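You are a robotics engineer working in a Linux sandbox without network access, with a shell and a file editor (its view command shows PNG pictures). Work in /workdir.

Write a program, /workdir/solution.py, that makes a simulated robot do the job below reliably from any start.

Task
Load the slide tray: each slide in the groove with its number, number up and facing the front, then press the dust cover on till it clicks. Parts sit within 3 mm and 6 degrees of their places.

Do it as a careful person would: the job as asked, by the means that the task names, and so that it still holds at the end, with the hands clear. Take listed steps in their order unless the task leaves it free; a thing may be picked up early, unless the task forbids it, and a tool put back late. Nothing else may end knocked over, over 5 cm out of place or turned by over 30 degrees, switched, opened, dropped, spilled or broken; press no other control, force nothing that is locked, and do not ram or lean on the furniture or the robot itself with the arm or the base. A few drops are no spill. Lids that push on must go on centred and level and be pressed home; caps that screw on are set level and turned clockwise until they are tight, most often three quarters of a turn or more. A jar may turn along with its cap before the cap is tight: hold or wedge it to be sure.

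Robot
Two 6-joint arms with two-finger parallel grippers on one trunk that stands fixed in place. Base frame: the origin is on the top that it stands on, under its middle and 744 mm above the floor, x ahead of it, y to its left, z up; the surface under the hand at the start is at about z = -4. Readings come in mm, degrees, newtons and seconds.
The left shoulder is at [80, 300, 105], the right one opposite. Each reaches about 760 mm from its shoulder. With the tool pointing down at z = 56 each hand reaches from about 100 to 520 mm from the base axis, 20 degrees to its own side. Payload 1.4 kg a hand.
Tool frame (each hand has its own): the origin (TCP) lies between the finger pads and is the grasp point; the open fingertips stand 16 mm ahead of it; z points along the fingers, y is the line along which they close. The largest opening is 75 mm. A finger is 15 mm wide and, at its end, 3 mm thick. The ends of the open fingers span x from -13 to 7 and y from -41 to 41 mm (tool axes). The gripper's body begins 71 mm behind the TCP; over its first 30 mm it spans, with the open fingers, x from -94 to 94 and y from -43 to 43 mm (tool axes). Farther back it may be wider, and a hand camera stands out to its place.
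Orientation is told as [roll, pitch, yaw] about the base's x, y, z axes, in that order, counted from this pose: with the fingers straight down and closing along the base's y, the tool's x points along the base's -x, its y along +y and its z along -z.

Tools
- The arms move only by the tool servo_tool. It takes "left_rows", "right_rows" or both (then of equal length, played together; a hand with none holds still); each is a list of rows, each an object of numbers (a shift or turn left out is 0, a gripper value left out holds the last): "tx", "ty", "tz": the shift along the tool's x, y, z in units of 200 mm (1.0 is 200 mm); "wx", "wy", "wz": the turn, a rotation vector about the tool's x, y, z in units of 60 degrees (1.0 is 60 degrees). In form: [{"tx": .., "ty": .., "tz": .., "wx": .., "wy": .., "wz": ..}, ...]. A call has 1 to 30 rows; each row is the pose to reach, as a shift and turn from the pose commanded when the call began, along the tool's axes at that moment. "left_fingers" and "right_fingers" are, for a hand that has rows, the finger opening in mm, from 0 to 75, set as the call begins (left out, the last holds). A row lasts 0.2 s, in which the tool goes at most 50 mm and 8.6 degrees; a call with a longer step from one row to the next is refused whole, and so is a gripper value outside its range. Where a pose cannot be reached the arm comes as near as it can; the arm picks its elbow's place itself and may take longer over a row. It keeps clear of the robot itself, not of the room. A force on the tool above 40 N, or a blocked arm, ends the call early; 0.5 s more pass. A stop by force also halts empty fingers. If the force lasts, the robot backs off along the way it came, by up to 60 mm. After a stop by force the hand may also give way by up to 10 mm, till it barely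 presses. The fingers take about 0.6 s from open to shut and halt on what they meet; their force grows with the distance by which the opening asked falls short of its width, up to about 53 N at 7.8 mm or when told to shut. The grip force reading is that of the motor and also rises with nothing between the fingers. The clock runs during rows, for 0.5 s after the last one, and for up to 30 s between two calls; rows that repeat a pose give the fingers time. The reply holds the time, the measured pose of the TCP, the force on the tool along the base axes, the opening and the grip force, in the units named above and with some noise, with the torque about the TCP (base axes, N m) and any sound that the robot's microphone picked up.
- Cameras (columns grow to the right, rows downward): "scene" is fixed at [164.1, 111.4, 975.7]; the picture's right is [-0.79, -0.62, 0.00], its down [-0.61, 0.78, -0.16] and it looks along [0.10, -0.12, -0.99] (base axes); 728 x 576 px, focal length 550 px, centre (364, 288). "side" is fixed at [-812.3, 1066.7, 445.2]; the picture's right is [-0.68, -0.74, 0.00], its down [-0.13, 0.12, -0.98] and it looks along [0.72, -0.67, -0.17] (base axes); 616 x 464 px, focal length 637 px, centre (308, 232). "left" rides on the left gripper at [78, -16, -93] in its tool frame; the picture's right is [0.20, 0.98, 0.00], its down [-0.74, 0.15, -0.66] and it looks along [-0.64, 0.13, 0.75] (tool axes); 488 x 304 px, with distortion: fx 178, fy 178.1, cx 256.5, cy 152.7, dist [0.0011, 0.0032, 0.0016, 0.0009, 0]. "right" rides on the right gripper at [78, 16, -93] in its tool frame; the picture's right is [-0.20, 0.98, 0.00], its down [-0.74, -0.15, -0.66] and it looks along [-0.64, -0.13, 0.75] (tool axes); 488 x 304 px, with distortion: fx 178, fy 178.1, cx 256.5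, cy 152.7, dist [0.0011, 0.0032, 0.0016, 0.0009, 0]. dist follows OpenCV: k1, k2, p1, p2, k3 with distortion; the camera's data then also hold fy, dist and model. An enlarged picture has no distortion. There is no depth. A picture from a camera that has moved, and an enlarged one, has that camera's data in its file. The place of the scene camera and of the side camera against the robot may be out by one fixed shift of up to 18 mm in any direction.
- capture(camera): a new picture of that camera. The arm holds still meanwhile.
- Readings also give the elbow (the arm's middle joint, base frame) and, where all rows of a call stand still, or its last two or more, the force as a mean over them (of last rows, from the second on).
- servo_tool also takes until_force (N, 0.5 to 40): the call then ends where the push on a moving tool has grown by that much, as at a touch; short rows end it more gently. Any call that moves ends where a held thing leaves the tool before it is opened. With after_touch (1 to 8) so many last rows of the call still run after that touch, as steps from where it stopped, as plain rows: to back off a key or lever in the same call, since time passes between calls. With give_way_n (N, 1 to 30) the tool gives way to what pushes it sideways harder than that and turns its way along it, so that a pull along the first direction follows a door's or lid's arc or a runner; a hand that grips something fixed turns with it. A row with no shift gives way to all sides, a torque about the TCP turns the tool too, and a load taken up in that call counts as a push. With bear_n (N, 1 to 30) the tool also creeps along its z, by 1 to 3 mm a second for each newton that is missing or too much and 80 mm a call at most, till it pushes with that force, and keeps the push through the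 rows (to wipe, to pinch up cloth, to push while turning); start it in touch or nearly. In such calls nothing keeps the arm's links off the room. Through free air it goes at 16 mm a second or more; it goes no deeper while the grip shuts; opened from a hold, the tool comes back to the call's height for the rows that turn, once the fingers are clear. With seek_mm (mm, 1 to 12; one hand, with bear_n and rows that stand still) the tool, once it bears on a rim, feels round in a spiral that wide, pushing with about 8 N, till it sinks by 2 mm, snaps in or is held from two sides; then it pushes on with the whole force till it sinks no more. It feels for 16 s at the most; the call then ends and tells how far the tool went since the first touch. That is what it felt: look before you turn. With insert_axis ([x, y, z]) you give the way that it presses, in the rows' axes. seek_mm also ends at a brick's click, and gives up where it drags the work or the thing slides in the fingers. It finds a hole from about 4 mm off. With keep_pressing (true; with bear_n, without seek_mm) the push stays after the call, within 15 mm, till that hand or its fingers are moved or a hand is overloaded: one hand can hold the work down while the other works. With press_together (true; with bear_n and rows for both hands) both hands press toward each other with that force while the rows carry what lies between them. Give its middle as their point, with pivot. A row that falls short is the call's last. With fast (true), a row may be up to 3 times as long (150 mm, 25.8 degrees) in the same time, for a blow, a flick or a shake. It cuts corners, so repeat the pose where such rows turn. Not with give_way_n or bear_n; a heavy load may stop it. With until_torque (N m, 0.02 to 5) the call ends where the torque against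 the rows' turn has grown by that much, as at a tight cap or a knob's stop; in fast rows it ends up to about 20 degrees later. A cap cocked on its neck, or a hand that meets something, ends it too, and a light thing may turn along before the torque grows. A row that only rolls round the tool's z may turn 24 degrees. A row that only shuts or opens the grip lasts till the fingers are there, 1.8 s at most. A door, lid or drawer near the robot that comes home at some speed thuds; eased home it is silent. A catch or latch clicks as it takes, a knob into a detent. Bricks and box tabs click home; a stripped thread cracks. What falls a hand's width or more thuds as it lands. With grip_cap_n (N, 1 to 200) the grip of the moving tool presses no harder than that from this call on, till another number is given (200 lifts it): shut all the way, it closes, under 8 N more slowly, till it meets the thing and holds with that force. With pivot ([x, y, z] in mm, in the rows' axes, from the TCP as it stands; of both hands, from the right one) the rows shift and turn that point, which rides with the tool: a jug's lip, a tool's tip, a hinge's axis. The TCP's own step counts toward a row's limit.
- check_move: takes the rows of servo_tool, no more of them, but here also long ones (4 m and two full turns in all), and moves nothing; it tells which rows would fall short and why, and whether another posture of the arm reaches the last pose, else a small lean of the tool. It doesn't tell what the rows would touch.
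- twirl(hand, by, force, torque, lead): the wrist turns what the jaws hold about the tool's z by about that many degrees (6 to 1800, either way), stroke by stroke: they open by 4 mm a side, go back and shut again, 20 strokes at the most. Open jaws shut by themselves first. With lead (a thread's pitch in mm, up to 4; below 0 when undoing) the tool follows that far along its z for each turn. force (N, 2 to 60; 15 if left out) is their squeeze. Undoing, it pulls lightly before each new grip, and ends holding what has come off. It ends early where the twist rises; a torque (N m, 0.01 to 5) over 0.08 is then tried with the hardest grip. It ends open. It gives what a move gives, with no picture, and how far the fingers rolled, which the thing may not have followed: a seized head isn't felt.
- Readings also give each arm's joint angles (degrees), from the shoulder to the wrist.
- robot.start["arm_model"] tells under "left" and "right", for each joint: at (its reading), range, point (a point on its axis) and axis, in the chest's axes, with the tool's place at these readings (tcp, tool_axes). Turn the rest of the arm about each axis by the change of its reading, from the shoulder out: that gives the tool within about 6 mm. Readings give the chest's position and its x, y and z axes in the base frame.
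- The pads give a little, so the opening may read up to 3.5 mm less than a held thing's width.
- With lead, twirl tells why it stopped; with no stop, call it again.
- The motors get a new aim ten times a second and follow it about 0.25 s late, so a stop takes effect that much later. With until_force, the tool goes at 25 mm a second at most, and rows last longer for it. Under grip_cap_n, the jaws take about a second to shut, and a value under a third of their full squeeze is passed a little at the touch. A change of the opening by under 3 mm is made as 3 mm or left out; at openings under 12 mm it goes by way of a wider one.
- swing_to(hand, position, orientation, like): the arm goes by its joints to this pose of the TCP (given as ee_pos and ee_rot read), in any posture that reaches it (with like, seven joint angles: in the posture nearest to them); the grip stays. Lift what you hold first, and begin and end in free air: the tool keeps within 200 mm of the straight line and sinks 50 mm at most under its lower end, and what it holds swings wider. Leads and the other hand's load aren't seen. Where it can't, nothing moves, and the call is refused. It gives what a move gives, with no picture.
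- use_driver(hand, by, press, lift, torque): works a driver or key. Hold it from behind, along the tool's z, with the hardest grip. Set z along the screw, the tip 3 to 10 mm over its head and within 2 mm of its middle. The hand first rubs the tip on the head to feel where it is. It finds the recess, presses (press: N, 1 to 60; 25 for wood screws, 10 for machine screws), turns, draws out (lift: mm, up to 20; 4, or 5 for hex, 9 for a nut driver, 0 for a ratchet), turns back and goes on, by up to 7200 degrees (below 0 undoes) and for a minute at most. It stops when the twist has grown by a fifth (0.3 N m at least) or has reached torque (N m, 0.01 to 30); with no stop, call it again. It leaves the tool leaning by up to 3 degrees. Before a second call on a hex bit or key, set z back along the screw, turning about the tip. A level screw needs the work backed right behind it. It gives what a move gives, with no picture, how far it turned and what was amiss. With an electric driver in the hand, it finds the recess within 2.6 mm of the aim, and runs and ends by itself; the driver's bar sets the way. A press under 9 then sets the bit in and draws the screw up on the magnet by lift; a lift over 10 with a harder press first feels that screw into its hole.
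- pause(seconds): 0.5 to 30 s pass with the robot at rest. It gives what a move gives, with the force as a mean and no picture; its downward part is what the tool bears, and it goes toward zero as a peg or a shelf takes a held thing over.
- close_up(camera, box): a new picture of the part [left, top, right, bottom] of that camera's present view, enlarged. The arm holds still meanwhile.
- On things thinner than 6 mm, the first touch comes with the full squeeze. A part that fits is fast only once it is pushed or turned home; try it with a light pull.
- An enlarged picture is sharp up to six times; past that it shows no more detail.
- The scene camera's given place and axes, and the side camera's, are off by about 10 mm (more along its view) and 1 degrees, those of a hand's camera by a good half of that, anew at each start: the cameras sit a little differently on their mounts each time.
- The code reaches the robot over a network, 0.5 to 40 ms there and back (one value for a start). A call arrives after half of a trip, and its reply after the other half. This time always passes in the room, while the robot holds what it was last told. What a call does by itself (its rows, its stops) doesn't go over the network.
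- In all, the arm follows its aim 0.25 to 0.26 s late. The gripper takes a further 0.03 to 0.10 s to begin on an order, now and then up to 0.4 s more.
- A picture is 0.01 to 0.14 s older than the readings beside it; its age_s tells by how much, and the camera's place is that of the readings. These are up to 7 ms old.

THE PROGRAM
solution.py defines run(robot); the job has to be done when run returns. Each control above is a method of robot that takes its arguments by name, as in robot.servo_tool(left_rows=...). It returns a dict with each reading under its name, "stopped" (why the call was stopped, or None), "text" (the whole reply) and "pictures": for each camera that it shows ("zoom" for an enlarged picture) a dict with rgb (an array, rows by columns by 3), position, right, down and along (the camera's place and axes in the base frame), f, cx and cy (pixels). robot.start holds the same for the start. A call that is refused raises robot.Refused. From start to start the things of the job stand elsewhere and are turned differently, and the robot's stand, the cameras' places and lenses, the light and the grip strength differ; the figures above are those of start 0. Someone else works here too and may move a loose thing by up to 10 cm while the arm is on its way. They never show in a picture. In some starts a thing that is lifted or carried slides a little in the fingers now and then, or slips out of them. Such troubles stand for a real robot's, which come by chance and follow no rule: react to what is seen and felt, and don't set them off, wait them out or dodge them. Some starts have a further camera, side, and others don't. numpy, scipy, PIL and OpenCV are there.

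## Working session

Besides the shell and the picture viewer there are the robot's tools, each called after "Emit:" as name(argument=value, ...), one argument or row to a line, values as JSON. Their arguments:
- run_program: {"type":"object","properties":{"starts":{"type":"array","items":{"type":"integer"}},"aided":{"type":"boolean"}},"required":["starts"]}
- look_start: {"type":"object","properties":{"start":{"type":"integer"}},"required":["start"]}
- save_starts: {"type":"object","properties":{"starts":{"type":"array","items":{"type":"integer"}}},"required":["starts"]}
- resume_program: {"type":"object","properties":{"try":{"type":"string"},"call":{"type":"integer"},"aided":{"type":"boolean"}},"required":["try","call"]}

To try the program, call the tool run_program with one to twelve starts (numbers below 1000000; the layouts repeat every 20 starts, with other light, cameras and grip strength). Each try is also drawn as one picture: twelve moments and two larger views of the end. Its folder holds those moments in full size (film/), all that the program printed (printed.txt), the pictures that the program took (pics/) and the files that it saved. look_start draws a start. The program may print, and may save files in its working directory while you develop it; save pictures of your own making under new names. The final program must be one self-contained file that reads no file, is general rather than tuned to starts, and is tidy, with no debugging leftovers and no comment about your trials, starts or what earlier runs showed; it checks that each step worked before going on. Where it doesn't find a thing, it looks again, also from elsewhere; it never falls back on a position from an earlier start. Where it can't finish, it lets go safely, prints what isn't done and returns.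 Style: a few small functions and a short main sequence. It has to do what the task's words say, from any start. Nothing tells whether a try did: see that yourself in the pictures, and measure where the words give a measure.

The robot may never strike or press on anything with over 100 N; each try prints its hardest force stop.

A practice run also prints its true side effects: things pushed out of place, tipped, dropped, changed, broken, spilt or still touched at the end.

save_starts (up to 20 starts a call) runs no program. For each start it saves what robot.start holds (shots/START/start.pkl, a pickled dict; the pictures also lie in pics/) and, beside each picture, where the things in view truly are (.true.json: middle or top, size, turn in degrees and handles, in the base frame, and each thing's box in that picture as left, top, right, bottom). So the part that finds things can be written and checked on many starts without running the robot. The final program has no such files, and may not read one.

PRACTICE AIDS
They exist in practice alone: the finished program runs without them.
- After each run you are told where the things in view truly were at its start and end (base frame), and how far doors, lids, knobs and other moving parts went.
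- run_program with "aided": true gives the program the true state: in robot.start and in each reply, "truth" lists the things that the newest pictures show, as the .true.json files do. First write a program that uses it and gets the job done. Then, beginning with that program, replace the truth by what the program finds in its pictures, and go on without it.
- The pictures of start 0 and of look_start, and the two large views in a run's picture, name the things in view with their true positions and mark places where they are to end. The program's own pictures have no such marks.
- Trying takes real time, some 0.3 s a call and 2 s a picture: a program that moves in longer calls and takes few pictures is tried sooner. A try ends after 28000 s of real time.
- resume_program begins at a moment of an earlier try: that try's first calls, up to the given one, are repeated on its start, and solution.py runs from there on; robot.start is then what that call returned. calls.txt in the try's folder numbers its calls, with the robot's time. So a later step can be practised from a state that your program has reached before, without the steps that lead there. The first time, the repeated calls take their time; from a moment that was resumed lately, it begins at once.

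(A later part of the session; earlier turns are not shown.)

```bash
cd /workdir && cat core_b.py && echo ------- && cat tail.py && echo ------- && cat x.py
```

```text
def glyph(patch):
    """The ink on a plain patch, centred and brought to one size."""
    ink = abs(patch - np.median(patch))
    ink = np.clip(1.5 * ink / (np.percentile(ink, 98) + 1) - 0.4, 0, 1) + 1e-6
    cells = np.indices(ink.shape).reshape(2, -1)
    middle = np.average(cells, 1, ink.ravel())
    spread = np.sqrt(np.average((cells.T - middle) ** 2, 0, ink.ravel()))
    rows, columns = middle[:, None] + np.outer(spread, np.linspace(-2.3, 2.3, 24))
    shape = cv2.GaussianBlur(sample(ink, columns + 1j * rows[:, None]), (0, 0), 1.2)
    return (shape - shape.mean()).ravel() / norm(shape - shape.mean())


def read_number(picture, slide, labels):
    """Which of the tray's numbers the slide bears, and how alike they look."""
    points = grid((0, 12, 6), 1 / LABEL_SCALE)[0] + (-1.5, 0, 41.5)
    seen = glyph(sample(picture.grey, picture.pixels(slide, points).T))
    likeness = {n: seen @ glyph(labels[x, STRIP_Y][3:-3, 5:-5]) for n, x in GROOVES.items()}
    number = max(likeness, key=likeness.get)
    dbg('read', number, np.round(sorted(likeness.values())[-2:], 2).tolist())
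    return number, likeness[number]


def close_up(robot, name, wide, frame, low, high):
    """An enlarged shot of the box from `low` to `high` in `frame`."""
    pixels = wide.pixels(frame, list(itertools.product(*zip(low, high))))
    corners, size = np.array([pixels.real, pixels.imag]), np.array(wide.grey.shape[::-1])
    first = np.clip(corners.min(1), 0, size - 60)
    last = np.clip(corners.max(1), first + 60, size)
    return robot.close_up(camera=name, box=[int(v) for v in (*first, *last)])["pictures"]["zoom"]


def find_tray(robot):
    """The tray's pose in the base frame, and its printed numbers."""
    shot = robot.capture(camera="scene")["pictures"]["scene"]
    wide = Picture(shot, camera_pose(shot))
    frames = [pose((350, 0, 0), (0, 0, yaw)) for yaw in range(-30, 31, 3)]
    tray, share = locate(wide, strip_edges, frames, (160, 240, 0), 4, (10, 10, 20, 1, 1, 5))
    near = Picture(close_up(robot, "scene", wide, tray, (-105, -55, DECK_Z), (105, 55, DECK_Z)), wide.camera)
    tray, share = fit_edges(near, strip_edges, tray, (10, 10, 20, 1, 1, 5))
    dbg('tray', tray, share)
    if share < 0.85:
        raise Trouble("the tray was not found")
    labels = {(x, y): deck_patch(near, tray, x, y, 8) for x in GROOVES.values() for y in (STRIP_Y, -STRIP_Y)}
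    return pose((*tray[:2, 3], 0), (0, 0, turn_of(tray)[2])), labels


# ---------------------------------------------------------------- arms

LEAN = -30.0
TOOL_FROM_TIPS = pose((0, 0, 16), (0, 180, 0))


def leaning(x, y, z, lean=LEAN):
    return pose((x, y, z), (0, lean, 0))


class Hand:
    """One arm, steered by the pose of its fingertips in the tray's frame."""

    def __init__(self, robot, side, tray, labels):
        self.robot, self.side, self.labels = robot, side, labels
        self.sign = 1 if side == "left" else -1
        self.reply = robot.start
        self.aim = self.reading()
        self.lens = robot.capture(camera=side)["pictures"][side]
        self.told_mount = self.mount = inv(self.aim) @ camera_pose(self.lens)
        self.base, self.skew = inv(tray), np.eye(4)
        self.rest = self.base @ leaning(280, 330 * self.sign, 150)

    def reading(self):
        return pose(self.reply[self.side + "_ee_pos"], self.reply[self.side + "_ee_rot"]) @ pose((0, 0, -16))

    def tips(self):
        return self.base @ self.reading() @ self.skew

    def gap(self):
        return self.reply[self.side + "_finger_gap"]

    def play(self, poses, fingers=None, **options):
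        steps = [inv(self.aim @ TOOL_FROM_TIPS) @ p @ TOOL_FROM_TIPS for p in poses]
        options[self.side + "_rows"] = [
            dict(zip(("tx", "ty", "tz", "wx", "wy", "wz"), np.r_[s[:3, 3] / 200, turn_of(s) / 60].tolist())) for s in steps]
        if fingers is not None:
            options[self.side + "_fingers"] = fingers
        self.reply = self.robot.servo_tool(**options)
        arrived = not self.reply["stopped"]
        self.aim = poses[-1] if arrived else self.reading()
        return arrived

    def move(self, tips, step=35.0, settle=False, **options):
        """Go straight to a pose. To settle is to end in fading circles, which work the joints' friction off."""
        goal = inv(self.base) @ tips @ inv(self.skew)
        way = inv(self.aim) @ goal
        count = int(max(norm(way[:3, 3]) / step, norm(turn_of(way)) / 7)) + 1
        parts = np.linspace(0, 1, count + 1)[1:]
        turns = Rotation.from_rotvec(np.outer(parts, turn_of(way)), degrees=True).as_euler("xyz", degrees=True)
        poses = [self.aim @ pose(way[:3, 3] * part, turn) for part, turn in zip(parts, turns)]
        if settle:
            circles = np.linspace(4, 0, 12) * 1j ** np.arange(12)
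            poses += [pose((c.real, c.imag, 0)) @ goal for c in circles]
        poses.append(goal)
        arrived = all(self.play(poses[i:i + 30], **options) for i in range(0, len(poses), 30))
        if settle:
            self.aim = self.reading()
        return arrived

    def shift(self, xyz, **options):
        return self.move(pose(xyz) @ self.base @ self.aim @ self.skew, **options)

    def fingers(self, gap, **options):
        self.play([self.aim] * 5, gap, **options)

    def look(self, frame, low, high):
        wide = Picture(self.lens, self.tips() @ self.mount)
        shot = close_up(self.robot, self.side, wide, frame, low, high)
        return Picture(shot, self.base @ camera_pose(shot) @ inv(self.told_mount) @ self.skew @ self.mount)

    def take_bearings(self, picture, reach=15):
        """Correct the picture's camera, and the arm's readings, by the tray in it."""
        camera = sight_tray(picture, self.labels, reach)
        if camera is None:
            raise Trouble("the tray's numbers don't show")
        picture.camera = camera
        true, read = camera @ inv(self.mount), camera_pose(picture.shot) @ inv(self.told_mount)
        dbg('bearings', true[:3, 3] - (self.base @ read)[:3, 3], turn_of(inv(self.base @ read) @ true))
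        self.base = pose(true[:3, 3] - (self.base @ read)[:3, 3]) @ self.base
        self.skew = inv(self.base @ read) @ true


# ---------------------------------------------------------------- steps

def calibrate(hand):
    """Find the fingers and the tray in the hand's camera."""
    hand.move(leaning(-70, 40 * hand.sign, 135, -25), fingers=75)
    picture = hand.look(hand.tips(), (-18, -62, -15), (18, 62, 25))
    tips = picture.camera @ inv(hand.mount)
    found, share = locate(picture, lambda eye: finger_edges(hand.gap()), [tips], (20, 20, 20), 2, (10, 10, 10, .3, .1, .3))
    dbg('fingers', inv(tips) @ found, share)
    hand.mount = inv(found) @ picture.camera
    picture = hand.look(np.eye(4), (-110, -90, DECK_Z), (130, 90, DECK_Z))
    frames = [pose(rpy=(0, 0, yaw)) for yaw in range(-6, 7, 3)]
    tray, share = locate(picture, strip_edges, frames, (70, 70, 35), 4, (15, 15, 15, 3, 3, 3))
    dbg('strips', tray, share)
    picture.camera = inv(tray) @ picture.camera
    hand.take_bearings(picture, 35)


def survey(hand):
    """The standing slides on this hand's side, by number."""
    middle = pose((20, 220 * hand.sign, 0))
    hand.move(middle @ leaning(-90, 0, 170, -25))
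    picture = hand.look(middle, (-90, -130, 10), (110, 130, 50))
    found = {}
    for guess in search(picture, standing_edges, [middle], (130, 150, 0), 2, 30):
        if any(norm(guess[:2, 3] - other[:2, 3]) < 45 for other, _ in found.values()):
            continue
        guess, share = fit_edges(picture, standing_edges, guess, (5, 5, 5, 1, 1, 2))
        if share < 0.7:
            continue
        near = hand.look(guess, (-10, -35, 10), (10, 35, 55))
        slide, share2 = fit_edges(near, standing_edges, guess, (5, 5, 5, 1, 1, 2))
        number, likeness = read_number(near, slide, hand.labels)
        dbg('cand', slide, share, share2)
        if likeness > max(0.75, found.get(number, (0, 0))[1]):
            found[number] = slide, likeness
    return {number: (hand, pose((*slide[:2, 3], 0))) for number, (slide, _) in found.items()}


GRIP = leaning(-1, 0, 34)


def pick_slide(hand, number, slide):
    hand.move(slide @ leaning(-10, 0, 110), fingers=68)
    hand.move(slide @ leaning(-10, 0, 72))
    picture = hand.look(slide, (-12, -40, 10), (12, 40, 58))
    slide, share = locate(picture, standing_edges, [slide], (14, 14, 10), 2, (5, 5, 5, 1, 1, 1))
    dbg('pick', number, slide, share)
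    if share < 0.6 or read_number(picture, slide, hand.labels)[0] != number:
        raise Trouble(f"slide {number} is not where it was")
    hand.move(slide @ pose((0, 0, 25)) @ GRIP, settle=True)
    hand.move(slide @ GRIP, step=8)
    hand.fingers(0, grip_cap_n=25)
    hand.shift((0, 0, 20), step=6)
    hand.shift((0, 0, 55))
    if abs(hand.gap() - 49) > 3:
        raise Trouble(f"slide {number} is not in the fingers")


def sight_held(hand, held):
    """The held slide's pose in the tray's frame and from the fingertips."""
    picture = hand.look(hand.tips() @ held, (-25, -55, -12), (0, 55, 54))
    hand.take_bearings(picture)
    tips = picture.camera @ inv(hand.mount)
    slide, share = locate(picture, slide_edges, [tips @ held], (8, 2, 8), 2, (3, 1, 3, 1, 3, 1))
    dbg('held', slide, share, 'grip', inv(slide) @ tips)
    return slide, inv(tips) @ slide


def seat_slide(hand, number):
    at = lambda z: pose((GROOVES[number], 0, z))
    held = inv(GRIP)
    hand.move(at(75) @ GRIP)
    hand.move(pose((-3, 0, 0)) @ at(62) @ GRIP)
    slide, held = sight_held(hand, held)
    for _ in range(5):
        hand.move(at(RAIL_Z + 7) @ inv(held), step=10, settle=True)
        slide, held = sight_held(hand, held)
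        miss = inv(at(RAIL_Z + 7)) @ slide
        if (abs(miss[:3, 3]) < (1.2, 0.7, 3)).all() and norm(turn_of(miss)) < 2:
            break
    hand.move(at(20) @ inv(held), step=4)
    hand.move(at(FLOOR_Z + 1) @ inv(held), step=4)
    slide, held = sight_held(hand, held)
    hand.fingers(62)
    hand.shift((-5, 0, 70))


def run(robot):
    tray, labels = find_tray(robot)
    hands = [Hand(robot, side, tray, labels) for side in ("left", "right")]
    slides = {}
    for hand in hands:
        calibrate(hand)
        slides.update(survey(hand))
        hand.move(hand.rest)
    for number in sorted(slides, reverse=True):
        hand, slide = slides[number]
        try:
            pick_slide(hand, number, slide)
            seat_slide(hand, number)
        except Trouble as trouble:
            print(trouble)
        hand.move(hand.rest)
        dbg_truth(number)
-------


# ======== development only
import pickle as _pk
_NAMES='red yellow blue white green orange purple grey pink teal brown'.split()
_S=dict(log=[],n=0,truth={},out=None)
def _fmt(a):
    if isinstance(a,np.ndarray):
        if a.shape==(4,4): a=np.r_[a[:3,3],turn_of(a)]
        return '['+' '.join('%.1f'%v for v in a.ravel())+']'
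    if isinstance(a,(float,np.floating)): return '%.2f'%a
    return str(a)
def dbg(*a):
    if _S['out'] is None: return print(*map(_fmt,a))
    _S['out'].write('#%d '%_S['n']+' '.join(map(_fmt,a))+'\n'); _S['out'].flush()
def dbg_truth(n):
    T=_S['truth']; name=_NAMES[n-1]+' slide' if n else 'dust cover'
    if name in T:
        t=T['slide tray']; B=pose([*t['centre'][:2],t['foot_top_z'][0]],[0,0,t['yaw']+90]); s=T[name]
        dbg('TRUTH',n,apply(inv(B),s['centre']),s['yaw']-t['yaw'],s['tilt'])
class _Spy:
    def __init__(s,r): s.r=r; s.start=r.start; s.Refused=r.Refused; s.note(r.start)
    def note(s,r):
        t=r.get('truth') or []
        _S['truth'].update({x['name']:x for x in (t['things'] if isinstance(t,dict) else t)})
    def __getattr__(s,name):
        def call(**k):
            r=getattr(s.r,name)(**k); _S['n']+=1; s.note(r)
            for p in r['pictures'].values():
                p['n']=_S['n']; _S['np']=_S.get('np',0)+1; _S['log'].append(dict(n=_S['n'],k=_S['np'],shot={a:b for a,b in p.items() if a!='rgb'},truth=dict(_S['truth'])))
            for h in('left','right'):
                if h+'_rows' in k:
                    ex={a:b for a,b in r.items() if a not in s.start and 'allow a turn' not in a and 'mean force' not in a and a!='truth'}
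                    dbg('    mv',h[0],r['time'],r[h+'_ee_pos'],r[h+'_ee_rot'],'F',r[h+'_wrist_force'],'g',r[h+'_finger_gap'],r[h+'_finger_force'])
                    if r['stopped'] or ex: dbg('NOTE',r['stopped'],ex)
            return r
        return call
_fit=fit_edges
def fit_edges(picture,model,guess,slack,*a,**k):
    F,q=_fit(picture,model,guess,slack,*a,**k)
    _S['log'].append(dict(n=picture.shot.get('n',0),camera=picture.camera,guess=guess,slack=slack,F=F,q=q,name=model.__name__,edges=model(picture.eye(F))))
    return F,q
_run=run
def run(robot):
    _S['out']=open('dbg.txt','w')
    try: _run(_Spy(robot))
    finally: _pk.dump(_S['log'],open('fits.pkl','wb'))

_P=Picture.__init__
def _init(s,shot,camera):
    _P(s,shot,camera); _S['log'].append(dict(n=shot.get('n',0),cam0=camera))
Picture.__init__=_init
-------

def run(robot):
    tray, labels = find_tray(robot)
    hand = Hand(robot, "right", tray, labels)
    calibrate(hand)
    sh=robot.capture(camera='side')['pictures']['side']; side=Picture(sh,inv(tray)@camera_pose(sh))
    cover=pose((105,-213,0))
    hand.move(cover@leaning(-100,0,170,-25),settle=True); hand.look(cover,(-60,-120,0),(60,120,56))
    hand.move(cover@leaning(-10,0,100),settle=True); hand.look(cover,(-40,-105,0),(40,105,56))
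    hand.move(cover@leaning(0,0,70),settle=True); p=hand.look(cover,(-20,-45,40),(20,45,60))
    def handle_edges(eye): return box_outline((-6,-25,42),(6,25,56),eye,-1,2)
    cover,q=locate(p,handle_edges,[cover],(14,14,8),2,(5,5,5,1,1,3)); dbg('handle',cover,q)
    G=leaning(0,0,46)
    hand.move(cover@G,step=8); hand.look(cover,(-20,-45,40),(20,45,60))
    hand.fingers(0,grip_cap_n=200); hand.look(cover,(-20,-45,40),(20,45,60))
    hand.shift((0,0,70),step=15); hand.look(hand.tips()@inv(G),(-40,-105,0),(40,105,56)); dbg_truth(0)
    at=lambda z:pose((0,0,z),(0,0,90))
    hand.move(pose((0,-150,0))@at(70)@G)
    hand.move(at(66)@G,settle=True); hand.look(at(0),(-60,-105,20),(40,105,110)); dbg_truth(0)
    close_up(robot,'side',side,at(66),(-40,-100,-40),(40,100,50))
    left=Hand(robot,'left',tray,labels)
    left.move(pose((-60,120,45),(0,-45,-60)))
    left.look(at(66),(-40,-100,-40),(40,100,50))
    hand.shift((0,0,50))
    left.look(at(116),(-40,30,-10),(40,105,50))
    left.look(at(116),(10,70,-10),(40,105,20))
```

```bash
cd /workdir && cat dv.py && echo ------- && cat show.py && echo ------- && cat mont.py && echo ---- && cat ik.py; ls runs; ls runs/008_start2; ls runs/008_start2/pics | head -50
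```

```text
import pickle,json,time,sys,os,glob,numpy as np,cv2
from mont import mont
np.set_printoptions(suppress=True,precision=1,linewidth=200)
def six(T):
    from scipy.spatial.transform import Rotation
    return np.r_[T[:3,3],Rotation.from_matrix(T[:3,:3]).as_euler('xyz',degrees=True)]
def draw(pic,items,k=2,label=''):
    im=cv2.resize(np.ascontiguousarray(pic.shot['rgb'][...,::-1]),None,fx=k,fy=k,interpolation=cv2.INTER_CUBIC)
    for model,F in items:
        e=model(pic.eye(F)); P,U,N=pic.trace(F,e,7); U=U-N*np.repeat(e[:,7],7)*pic.scale(F,P)
        for u in U: cv2.circle(im,(int(((u.real+.5)*k-.5)*16),int(((u.imag+.5)*k-.5)*16)),16,(255,0,255),-1,cv2.LINE_AA,4)
    cv2.putText(im,str(label),(2,14),0,.5,(0,0,255))
    return im
def truth(s):
    T={}
    for f in glob.glob(f'shots/{s}/pics/*.true.json'): T.update({t['name']:t for t in json.load(open(f))['things']})
    return T

class Run:
    def __init__(s,d):
        s.d=d=sorted(glob.glob('runs/'+d))[-1]; s.log=pickle.load(open(d+'/fits.pkl','rb'))
        n=sum('shot' in l for l in s.log)
        s.files=sorted(glob.glob(d+'/pics/*.png'),key=lambda f:int(os.path.basename(f).split('_')[0]))[-n:]
    def shot(s,n):
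        l=[l for l in s.log if l['n']==n and 'shot' in l][0]
        return dict(l['shot'],rgb=cv2.imread(s.files[l['k']-1])[...,::-1].copy())
    def fits(s,n): return [l for l in s.log if l['n']==n and 'F' in l]
    def cam(s,n):
        f=s.fits(n)
        return f[-1]['camera'] if f else [l for l in s.log if l['n']==n and 'cam0' in l][0]['cam0']
    def ns(s): return [l['n'] for l in s.log if 'shot' in l]
    def truth(s,n): return [l for l in s.log if l['n']==n and 'shot' in l][0]['truth']
-------
from dv import *
from core_a import *
# show.py cols scale run:n,n,n ...   (n with trailing r: raw)
ims=[];k=float(sys.argv[2])
for a in sys.argv[3:]:
    d,ns=a.split(':'); R=Run(d)
    for n in (ns.split(',') if ns else map(str,R.ns())):
        raw=n.endswith('r'); n=int(n.rstrip('r')); f=[] if raw else sorted(R.fits(n),key=lambda l:-l['q'])[:1]
        im=draw(Picture(R.shot(n),R.cam(n) if f else np.eye(4)),[((lambda e,l=l:l['edges']),l['F']) for l in f],k,f'{d}:{n}')
        ims.append(cv2.resize(im,None,fx=488*k/im.shape[1],fy=488*k/im.shape[1],interpolation=cv2.INTER_AREA))
mont(ims,'v/a.png',int(sys.argv[1]))
-------
import sys,cv2,numpy as np
def mont(files,out,cols=2,scale=1.0):
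    ims=[cv2.imread(f) if isinstance(f,str) else f for f in files]
    h=max(i.shape[0] for i in ims); w=max(i.shape[1] for i in ims)
    ims=[cv2.copyMakeBorder(i,0,h-i.shape[0],0,w-i.shape[1],0) for i in ims]
    while len(ims)%cols: ims.append(np.zeros_like(ims[0]))
    m=np.vstack([np.hstack(ims[i:i+cols]) for i in range(0,len(ims),cols)])
    if scale!=1: m=cv2.resize(m,None,fx=scale,fy=scale,interpolation=cv2.INTER_AREA if scale<1 else cv2.INTER_CUBIC)
    cv2.imwrite(out,m)
if __name__=='__main__':
    mont(sys.argv[4:],sys.argv[1],int(sys.argv[2]),float(sys.argv[3]))
----
from lib0 import *
import json
from scipy.optimize import least_squares
d=pickle.load(open('shots/0/start.pkl','rb'))
def fk(h,q):
    m=d['arm_model'][h]; T=np.eye(4)
    for a,p,q0,qq in zip(m['axis'],m['point'],m['at'],np.insert(q,2,0)):
        J=np.eye(4); J[:3,:3]=cv2.Rodrigues(np.array(a)*np.radians(qq-q0))[0]; J[:3,3]=p-J[:3,:3]@p; T=T@J
    E=np.eye(4);E[:3,:3]=np.array(m['tool_axes']).T;E[:3,3]=m['tcp']; T=T@E; T[2,3]+=104.9
    return T@D4@pose([0,0,-16])
def ik(h,T):
    rg=np.delete(np.array(d['arm_model'][h]['range']),2,0)
    def f(q):
        e=inv(T)@fk(h,q); return np.r_[e[:3,3],cv2.Rodrigues(e[:3,:3])[0].ravel()*200]
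    r=least_squares(f,[10,25,75,60,90,0],max_nfev=40)
    return r.x,(np.minimum(r.x-rg[:,0],rg[:,1]-r.x).min() if r.cost<1 else -99)
def tray(s):
    t={t['name']:t for t in json.load(open(f'shots/{s}/pics/000_scene.true.json'))['things']}['slide tray']
    return pose([*t['centre'][:2],t['foot_top_z'][0]],[0,0,t['yaw']+90])
if __name__=='__main__':
  for lean in (-25,-32):
    for n,h,p,w in [('g11','right',(80,0,110),0),('g10','left',(64,0,110),0),('red','left',(110,210,110),0),('grey','left',(110,130,110),0),('green','right',(-55,-290,34),0),('greenup','right',(-55,-290,110),0),('cover','right',(100,-210,120),0),('coverplace','right',(0,0,120),90),('surveyR','right',(-50,-210,160),0),('surveyL','left',(-0,210,160),0),('g1','left',(-80,0,36),0),('sight','right',(-20,0,110),0)]:
        print(lean,n,[int(ik(h,tray(s)@pose(p,[0,lean,w]))[1]) for s in (0,1,5,6,8,12,13,18,19)])
002_start2
003_start2
004_start2
005_start2
006_start2
006_start5
006_start9
007_start2
008_start2
calls.txt
dbg.txt
film
film.png
fits.pkl
pics
printed.txt
solution.py
288_scene.json
288_scene.png
289_zoom.json
289_zoom.png
290_right.json
290_right.png
292_zoom.json
292_zoom.png
293_zoom.json
293_zoom.png
294_side.json
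294_side.png
296_zoom.json
296_zoom.png
298_zoom.json
298_zoom.png
300_zoom.json
300_zoom.png
302_zoom.json
302_zoom.png
305_zoom.json
305_zoom.png
307_zoom.json
307_zoom.png
310_zoom.json
310_zoom.png
311_zoom.json
311_zoom.png
312_left.json
312_left.png
314_zoom.json
314_zoom.png
316_zoom.json
316_zoom.png
317_zoom.json
317_zoom.png
```

```bash
cd /workdir && cat runs/008_start2/dbg.txt | cut -c1-220; cat runs/008_start2/printed.txt; python3 mont.py v/a.png 3 1.3 runs/008_start2/pics/{296,298,300,302,305,307,310,311,314}_zoom.png; grep -v ' mv ' runs/007_start2/dbg.txt | cut -c1-200
```

```text
#2 tray [347.4 -10.5 -7.5 0.2 1.0 0.3] 1.00
#4     mv r 373.90 [271.7, -50.1, 152.1] [0.5, -24.8, 0.8] F [-0.7, -1.1, -0.3] g 75.00 0.00
#5 fingers [-8.2 -0.4 -2.1 -0.2 0.0 -0.2] 0.93
#6 strips [-15.2 11.8 -4.7 1.5 -4.4 -1.5] 0.54
#6 bearings [7.3 -0.8 -0.6] [-3.4 -1.8 0.5]
#8     mv r 379.20 [341.4, -221.7, 185.5] [3.5, -23.1, 0.1] F [0.8, 0.6, -0.2] g 75.00 0.00
#10     mv r 383.10 [427.6, -222.4, 114.7] [3.8, -28.1, -0.3] F [2.4, 0.4, -0.5] g 75.00 0.10
#12     mv r 386.50 [438.3, -224.4, 84.8] [3.7, -28.1, -0.4] F [0.0, 0.1, 0.4] g 75.00 0.10
#13 handle [106.3 -215.3 0.2 -0.7 -0.4 0.1] 0.83
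#14     mv r 388.10 [441.7, -223.5, 64.6] [3.2, -28.5, 0.1] F [-0.4, 0.3, 0.7] g 75.00 0.10
#16     mv r 389.90 [441.3, -223.4, 63.9] [3.2, -28.6, 0.4] F [0.5, -0.4, 0.0] g 49.30 57.10
#18     mv r 391.60 [437.9, -224.3, 122.6] [2.8, -27.2, 0.6] F [0.5, -0.8, -1.3] g 49.30 56.90
#19 TRUTH 0 [93.3 -213.7 86.0] 89.00 1
#20     mv r 395.00 [340.6, -169.6, 128.5] [4.0, -27.4, 89.5] F [-0.9, -0.5, -1.7] g 49.30 56.70
#21     mv r 399.10 [340.6, -16.9, 124.7] [3.8, -27.6, 90.0] F [0.2, -0.7, -0.4] g 49.30 56.80
#22 TRUTH 0 [-0.1 -7.0 87.0] 180.00 4
#25     mv l 401.90 [281.0, 119.5, 59.9] [0.1, -45.3, -59.5] F [-0.3, -0.1, 0.5] g 62.30 0.10
#27     mv r 403.10 [339.9, -18.9, 175.4] [3.7, -27.7, 90.0] F [-1.9, -0.7, -2.1] g 49.30 57.20
#2 tray [346.8 -11.0 -7.5 0.2 1.0 0.1] 1.00
#4 fingers [-3.3 -0.2 6.4 0.3 0.0 0.2] 0.99
#5 strips [-5.9 -15.1 10.1 1.7 -0.5 3.3] 0.85
#5 bearings [5.2 11.7 -1.4] [2.5 -0.2 -4.4]
#8 read 6 [0.8899999856948853, 0.9900000095367432]
#8 cand [39.4 135.7 1.2 1.3 -0.0 0.9] 0.98 1.00
#9 read 1 [0.699999988079071, 0.9700000286102295]
#9 cand [115.6 216.1 3.8 0.9 -1.6 0.4] 1.00 1.00
#10 read 3 [0.800000011920929, 0.9800000190734863]
#10 cand [39.6 215.8 2.6 0.8 -0.9 0.2] 1.00 1.00
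#11 read 10 [0.7900000214576721, 0.9599999785423279]
#11 cand [39.5 296.2 3.1 0.6 -0.2 -0.0] 1.00 1.00
#12 read 1 [0.5799999833106995, 0.7900000214576721]
#12 cand [114.8 136.0 0.7 1.2 -0.7 1.1] 0.95 0.90
#15 fingers [-8.4 -0.3 -2.2 -0.0 0.0 -0.0] 0.90
#16 strips [-11.8 9.2 1.2 3.1 1.4 0.6] 0.73
#16 bearings [7.2 -1.0 -0.8] [-3.2 -1.8 0.8]
#19 read 2 [0.699999988079071, 1.0]
#19 cand [-45.9 -135.1 0.9 -1.3 -0.8 -0.2] 0.96 0.85
#20 read 11 [0.8500000238418579, 0.9800000190734863]
#20 cand [-43.1 -214.6 1.3 -0.8 -3.6 0.1] 0.83 0.94
#21 read 4 [0.6200000047683716, 0.9900000095367432]
#21 cand [30.9 -294.5 3.6 0.9 -0.3 1.5] 0.99 0.94
#22 read 5 [0.8899999856948853, 0.9800000190734863]
#22 cand [-45.0 -294.3 2.3 -0.2 -1.1 0.4] 0.81 0.96
#23 read 7 [0.6800000071525574, 0.9900000095367432]
#23 cand [31.5 -133.9 2.1 -0.8 -1.8 0.1] 0.95 1.00
#24 read 9 [0.8100000023841858, 1.0]
#24 cand [30.1 -214.3 3.9 -0.6 -1.1 0.2] 0.96 0.99
#28 pick 11 [-48.4 -212.9 1.0 -0.7 -1.7 0.3] 0.92
#28 read 11 [0.8500000238418579, 0.9700000286102295]
#33 NOTE stopped in row 3 (right hand): the held thing left the tool; the commanded pose is now the measured one {'stopped in row 3 (right hand)': 'the held thing left the tool; the commanded pose is 
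#34 TRUTH 11 [-54.0 -213.0 31.0] 1.00 20
#37 pick 10 [37.9 298.0 1.3 1.7 -0.9 0.1] 1.00
#37 read 10 [0.75, 0.949999988079071]
#45 bearings [-0.4 -0.4 -1.6] [2.0 -0.2 -4.6]
#45 held [58.5 2.5 56.8 -0.5 0.5 -0.5] 0.97 grip [2.8 -0.6 37.8 0.2 -30.1 -0.1]
#47 bearings [-0.8 -1.2 0.2] [1.9 0.0 -4.8]
#47 held [64.6 -0.4 39.8 -0.1 0.8 0.2] 0.97 grip [2.5 -0.7 38.0 0.1 -30.3 -0.3]
#50 bearings [0.2 -0.1 -0.1] [2.0 0.3 -4.8]
#50 held [65.1 0.4 6.7 -0.2 0.3 -0.2] 0.82 grip [2.5 -0.6 38.0 0.3 -30.1 -0.2]
#53 TRUTH 10 [64.0 -0.1 30.0] 0.00 0
#56 pick 9 [27.2 -212.9 0.8 -1.0 -1.2 0.1] 0.79
#56 read 9 [0.8199999928474426, 0.9900000095367432]
#64 bearings [-1.5 -1.1 -0.7] [-3.0 -1.4 0.7]
#64 held [40.8 -0.8 60.3 0.4 0.6 1.4] 0.93 grip [1.6 -0.0 36.9 -0.5 -29.8 -1.0]
#66 bearings [0.1 1.0 0.3] [-3.0 -1.3 0.8]
#66 held [46.8 1.0 36.2 -0.3 0.8 0.3] 0.93 grip [1.2 -0.0 37.2 -0.3 -30.3 -0.9]
#68 bearings [-0.1 0.2 -0.1] [-3.1 -1.2 0.7]
#68 held [46.7 -0.5 36.9 -0.4 0.4 -0.1] 0.93 grip [1.1 -0.0 37.1 -0.4 -30.3 -1.0]
#70 bearings [-0.2 0.3 -0.1] [-3.2 -1.3 0.8]
#70 held [47.1 -0.1 37.1 -0.5 0.3 0.1] 0.94 grip [1.1 -0.0 37.1 -0.4 -30.3 -1.1]
#73 bearings [0.3 -0.5 0.1] [-3.2 -1.2 0.7]
#73 held [48.9 -0.3 8.9 -0.6 -0.3 -0.9] 0.88 grip [1.2 -0.1 37.1 0.4 -30.2 -0.5]
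#76 TRUTH 9 [48.0 -0.8 30.0] 0.00 0
#79 pick 7 [22.6 -131.1 0.1 -0.2 -0.9 0.3] 0.94
#79 read 7 [0.7099999785423279, 0.9900000095367432]
#87 bearings [1.3 -0.6 0.0] [-3.4 -1.4 0.6]
#87 held [15.7 -1.4 62.5 -0.6 1.4 -1.8] 0.87 grip [-3.3 -0.0 34.1 1.2 -31.4 1.7]
#89 bearings [-0.6 0.5 -0.6] [-3.3 -1.2 0.8]
#89 held [13.7 -0.0 36.6 -0.1 -0.4 0.6] 0.92 grip [-2.4 0.1 33.8 1.0 -30.7 1.5]
#91 bearings [-0.0 -0.3 0.3] [-3.4 -1.3 0.7]
#91 held [15.5 -1.2 37.5 -0.1 0.1 0.1] 0.92 grip [-2.3 0.1 33.7 0.8 -30.5 1.4]
#93 bearings [-0.3 0.3 -0.2] [-3.4 -1.3 0.8]
#93 held [15.5 -0.5 36.7 -0.3 0.5 -0.0] 0.90 grip [-2.7 0.0 33.9 0.9 -30.8 1.5]
#96 bearings [0.4 -0.3 0.0] [-3.3 -1.2 0.6]
#96 held [16.5 0.4 8.8 0.4 -0.0 -0.0] 0.88 grip [-2.2 0.1 33.6 0.7 -30.7 1.4]
#99 TRUTH 7 [16.0 -1.3 30.0] 0.00 0
#102 pick 6 [35.5 131.1 0.0 0.6 -0.4 -0.2] 1.00
#102 read 6 [0.8899999856948853, 0.9900000095367432]
#110 bearings [1.2 1.6 0.1] [2.1 -0.1 -5.0]
#110 held [-1.3 3.8 59.6 -0.1 0.2 -0.1] 0.95 grip [1.3 -0.5 36.4 0.5 -30.3 0.0]
#112 bearings [-0.4 -0.7 0.1] [2.0 -0.1 -5.1]
#112 held [1.4 1.6 37.9 0.3 0.4 0.1] 0.95 grip [0.9 -0.5 36.6 0.4 -30.5 -0.2]
#114 bearings [0.1 -0.0 -0.1] [2.1 -0.1 -5.1]
#114 held [2.1 3.0 36.6 0.4 0.4 0.2] 0.96 grip [0.9 -0.5 36.6 0.5 -30.5 -0.1]
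#116 bearings [0.3 0.4 0.1] [2.1 -0.1 -5.1]
#116 held [2.4 1.8 39.0 0.3 0.3 0.4] 0.95 grip [0.9 -0.5 36.6 0.3 -30.5 -0.3]
#118 bearings [-0.3 -0.4 0.1] [2.0 -0.1 -5.1]
#118 held [2.0 1.5 39.3 0.1 -0.1 0.1] 0.93 grip [0.9 -0.5 36.6 0.2 -30.4 -0.4]
#120 bearings [-0.3 -0.0 -0.0] [2.1 -0.1 -5.1]
#120 held [2.2 2.2 39.0 0.1 -0.1 0.1] 0.96 grip [0.9 -0.5 36.5 0.3 -30.4 -0.3]
#123 bearings [-0.5 -0.6 0.5] [1.9 0.0 -5.2]
#123 held [0.6 0.1 9.8 -0.6 0.0 -0.8] 0.85 grip [1.2 -0.5 36.4 0.8 -30.1 0.3]
#126 TRUTH 6 [0.0 -0.0 30.0] -1.00 0
#129 pick 5 [-47.0 -296.7 1.0 -1.3 -0.9 0.5] 0.93
#129 read 5 [0.8899999856948853, 0.9900000095367432]
#137 bearings [0.7 -0.4 -0.1] [-3.3 -1.6 0.6]
#137 held [-20.3 -3.1 61.1 -0.4 -1.0 -0.7] 0.86 grip [0.6 0.2 34.8 0.5 -29.1 0.6]
#139 bearings [-0.3 0.2 0.1] [-3.4 -1.5 0.5]
#139 held [-16.6 -0.3 37.8 -0.2 0.6 -0.5] 0.78 grip [0.7 0.2 34.7 0.5 -29.5 0.8]
#142 bearings [0.9 -0.7 0.2] [-3.5 -1.4 0.5]
#142 held [-15.6 -0.4 7.0 0.0 2.0 -0.2] 0.73 grip [-0.7 0.1 35.3 0.6 -31.4 0.9]
#145 TRUTH 5 [-16.0 -0.7 30.0] 0.00 0
#148 pick 4 [29.2 -297.8 0.6 -1.5 -0.3 -0.1] 0.79
#148 read 4 [0.6100000143051147, 0.9900000095367432]
#156 bearings [-0.1 0.6 -0.0] [-3.4 -1.7 0.6]
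#156 held [-35.0 0.2 59.5 0.5 -1.5 0.5] 0.95 grip [-0.3 0.6 35.2 -0.8 -28.4 -0.1]
#158 bearings [-0.6 0.8 0.2] [-3.3 -1.7 0.6]
#158 held [-33.4 -0.1 39.1 0.1 -0.3 0.2] 0.97 grip [0.5 0.4 34.6 -0.8 -28.2 -0.3]
#160 bearings [0.1 -0.5 0.1] [-3.4 -1.7 0.5]
#160 held [-31.8 -1.4 38.0 0.1 -0.1 0.1] 0.90 grip [0.6 0.4 34.7 -0.9 -28.0 -0.5]
#162 bearings [0.4 -0.2 -0.2] [-3.3 -1.7 0.5]
#162 held [-31.4 -0.4 37.8 0.3 0.0 0.1] 0.90 grip [0.5 0.4 34.7 -1.1 -28.0 -0.6]
#165 bearings [0.3 -0.0 0.2] [-3.4 -1.8 0.5]
#165 held [-32.1 -0.5 7.3 -0.0 0.4 -0.2] 0.90 grip [0.4 0.4 34.6 -0.7 -28.3 -0.4]
#168 TRUTH 4 [-32.0 -0.4 30.0] 0.00 0
#171 pick 3 [36.9 214.3 0.4 1.0 -0.7 -0.6] 0.95
#171 read 3 [0.7900000214576721, 0.9800000190734863]
#179 bearings [1.4 2.1 -0.7] [2.1 -0.2 -5.0]
#179 held [-49.9 3.0 59.3 -2.4 -2.5 -0.2] 0.45 grip [2.5 -0.9 39.7 2.5 -27.3 -0.2]
#181 bearings [-0.5 -0.6 0.8] [2.2 -0.4 -5.0]
#181 held [-46.0 0.8 29.9 1.1 -0.3 0.4] 0.88 grip [2.6 -0.5 50.0 1.5 -27.0 -0.5]
#183 bearings [0.0 0.3 -0.4] [2.2 -0.3 -4.9]
#183 held [-44.6 1.0 39.6 -0.3 0.0 0.1] 0.93 grip [2.2 -0.7 50.2 1.8 -27.1 -0.5]
#185 bearings [-0.0 -0.3 0.0] [2.3 -0.3 -4.9]
#185 held [-45.8 0.8 39.2 -0.0 0.1 0.1] 0.90 grip [2.3 -0.7 50.2 1.8 -27.1 -0.5]
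#187 bearings [-0.3 -0.1 0.0] [2.2 -0.3 -4.9]
#187 held [-46.9 1.4 39.2 0.1 0.2 -0.2] 0.94 grip [2.4 -0.7 50.1 1.9 -27.0 -0.5]
#189 bearings [0.1 -0.0 -0.1] [2.2 -0.3 -4.9]
#189 held [-45.4 0.5 39.5 -0.0 0.1 -0.0] 0.88 grip [2.4 -0.7 50.2 1.9 -27.0 -0.5]
#192 bearings [0.1 0.0 0.3] [2.2 -0.2 -4.9]
#192 held [-48.3 0.4 10.0 -0.3 2.5 -0.1] 0.77 grip [2.7 -0.6 50.1 1.9 -29.3 -0.4]
#195 TRUTH 3 [-48.0 -0.2 30.0] 0.00 0
#198 pick 2 [-52.4 -130.4 0.2 -0.0 0.0 -0.2] 0.88
#198 read 2 [0.7200000286102295, 0.9800000190734863]
#206 bearings [0.4 0.0 -0.5] [-3.3 -2.0 0.7]
#206 held [-66.1 -0.2 64.2 -0.3 -0.2 -0.5] 0.91 grip [-0.9 0.2 34.3 0.7 -29.8 0.5]
#208 bearings [-0.3 0.2 0.1] [-3.3 -1.9 0.8]
#208 held [-64.5 -1.3 37.6 -0.5 -0.1 -0.1] 0.93 grip [-0.9 0.1 34.3 0.8 -29.6 0.6]
#210 bearings [-0.2 -0.0 -0.3] [-3.3 -1.8 0.8]
#210 held [-63.8 -1.0 37.7 -0.2 0.2 -0.0] 0.93 grip [-0.8 0.2 34.3 0.7 -29.7 0.5]
#212 bearings [-0.1 0.0 0.0] [-3.3 -1.9 0.8]
#212 held [-63.8 -1.3 37.8 -0.3 0.2 -0.1] 0.95 grip [-0.9 0.1 34.3 0.8 -29.7 0.6]
#214 bearings [0.1 -0.1 -0.0] [-3.3 -1.9 0.8]
#214 held [-64.4 -1.2 37.7 -0.2 0.0 0.2] 0.95 grip [-0.7 0.2 34.2 0.6 -29.4 0.4]
#216 bearings [0.3 0.1 0.1] [-3.3 -1.9 0.8]
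#216 held [-63.6 -0.3 38.7 0.1 0.0 0.4] 0.95 grip [-0.7 0.2 34.2 0.4 -29.6 0.3]
#219 bearings [0.4 0.3 0.2] [-3.3 -1.9 0.7]
#219 held [-63.1 -0.0 7.5 1.1 0.9 0.4] 0.76 grip [-1.7 0.6 34.6 -0.6 -30.4 0.0]
#222 TRUTH 2 [-64.0 -0.9 30.0] 0.00 0
#225 pick 1 [113.2 215.9 0.6 1.2 -1.3 -0.6] 0.96
#225 read 1 [0.6899999976158142, 0.9700000286102295]
#233 bearings [1.4 1.4 -0.8] [2.2 -0.4 -5.0]
#233 held [-82.0 3.4 61.7 -0.1 0.7 0.5] 0.90 grip [1.2 -0.6 36.9 -0.2 -30.8 -0.6]
#235 bearings [-0.2 -0.5 -0.1] [2.1 -0.3 -5.1]
#235 held [-79.4 1.8 38.3 0.2 0.3 -0.1] 0.95 grip [1.3 -0.6 36.9 -0.1 -30.7 -0.7]
#237 bearings [-1.0 -0.3 0.2] [2.1 -0.3 -5.2]
#237 held [-78.8 1.6 38.9 0.2 0.2 -0.3] 0.95 grip [1.3 -0.6 36.9 -0.1 -30.8 -0.6]
#239 bearings [0.7 0.2 0.0] [2.1 -0.3 -5.1]
#239 held [-77.6 2.4 39.0 0.2 0.2 -0.2] 0.96 grip [1.3 -0.6 36.9 -0.1 -30.8 -0.6]
#241 bearings [-0.2 -0.1 -0.1] [2.1 -0.4 -5.1]
#241 held [-78.7 1.3 39.0 0.2 0.2 -0.1] 0.91 grip [1.3 -0.6 36.9 -0.2 -30.8 -0.7]
#243 bearings [0.3 0.3 -0.2] [2.1 -0.4 -5.1]
#243 held [-78.0 2.3 38.4 0.3 0.2 -0.1] 0.95 grip [1.3 -0.6 36.9 -0.2 -30.8 -0.6]
#246 bearings [-0.1 -0.4 0.2] [2.1 -0.3 -5.1]
#246 held [-79.8 -0.5 9.0 -0.5 1.3 -0.7] 0.68 grip [1.0 -0.8 37.0 0.3 -31.5 -0.3]
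#249 TRUTH 1 [-80.0 0.4 30.0] 0.00 0
```

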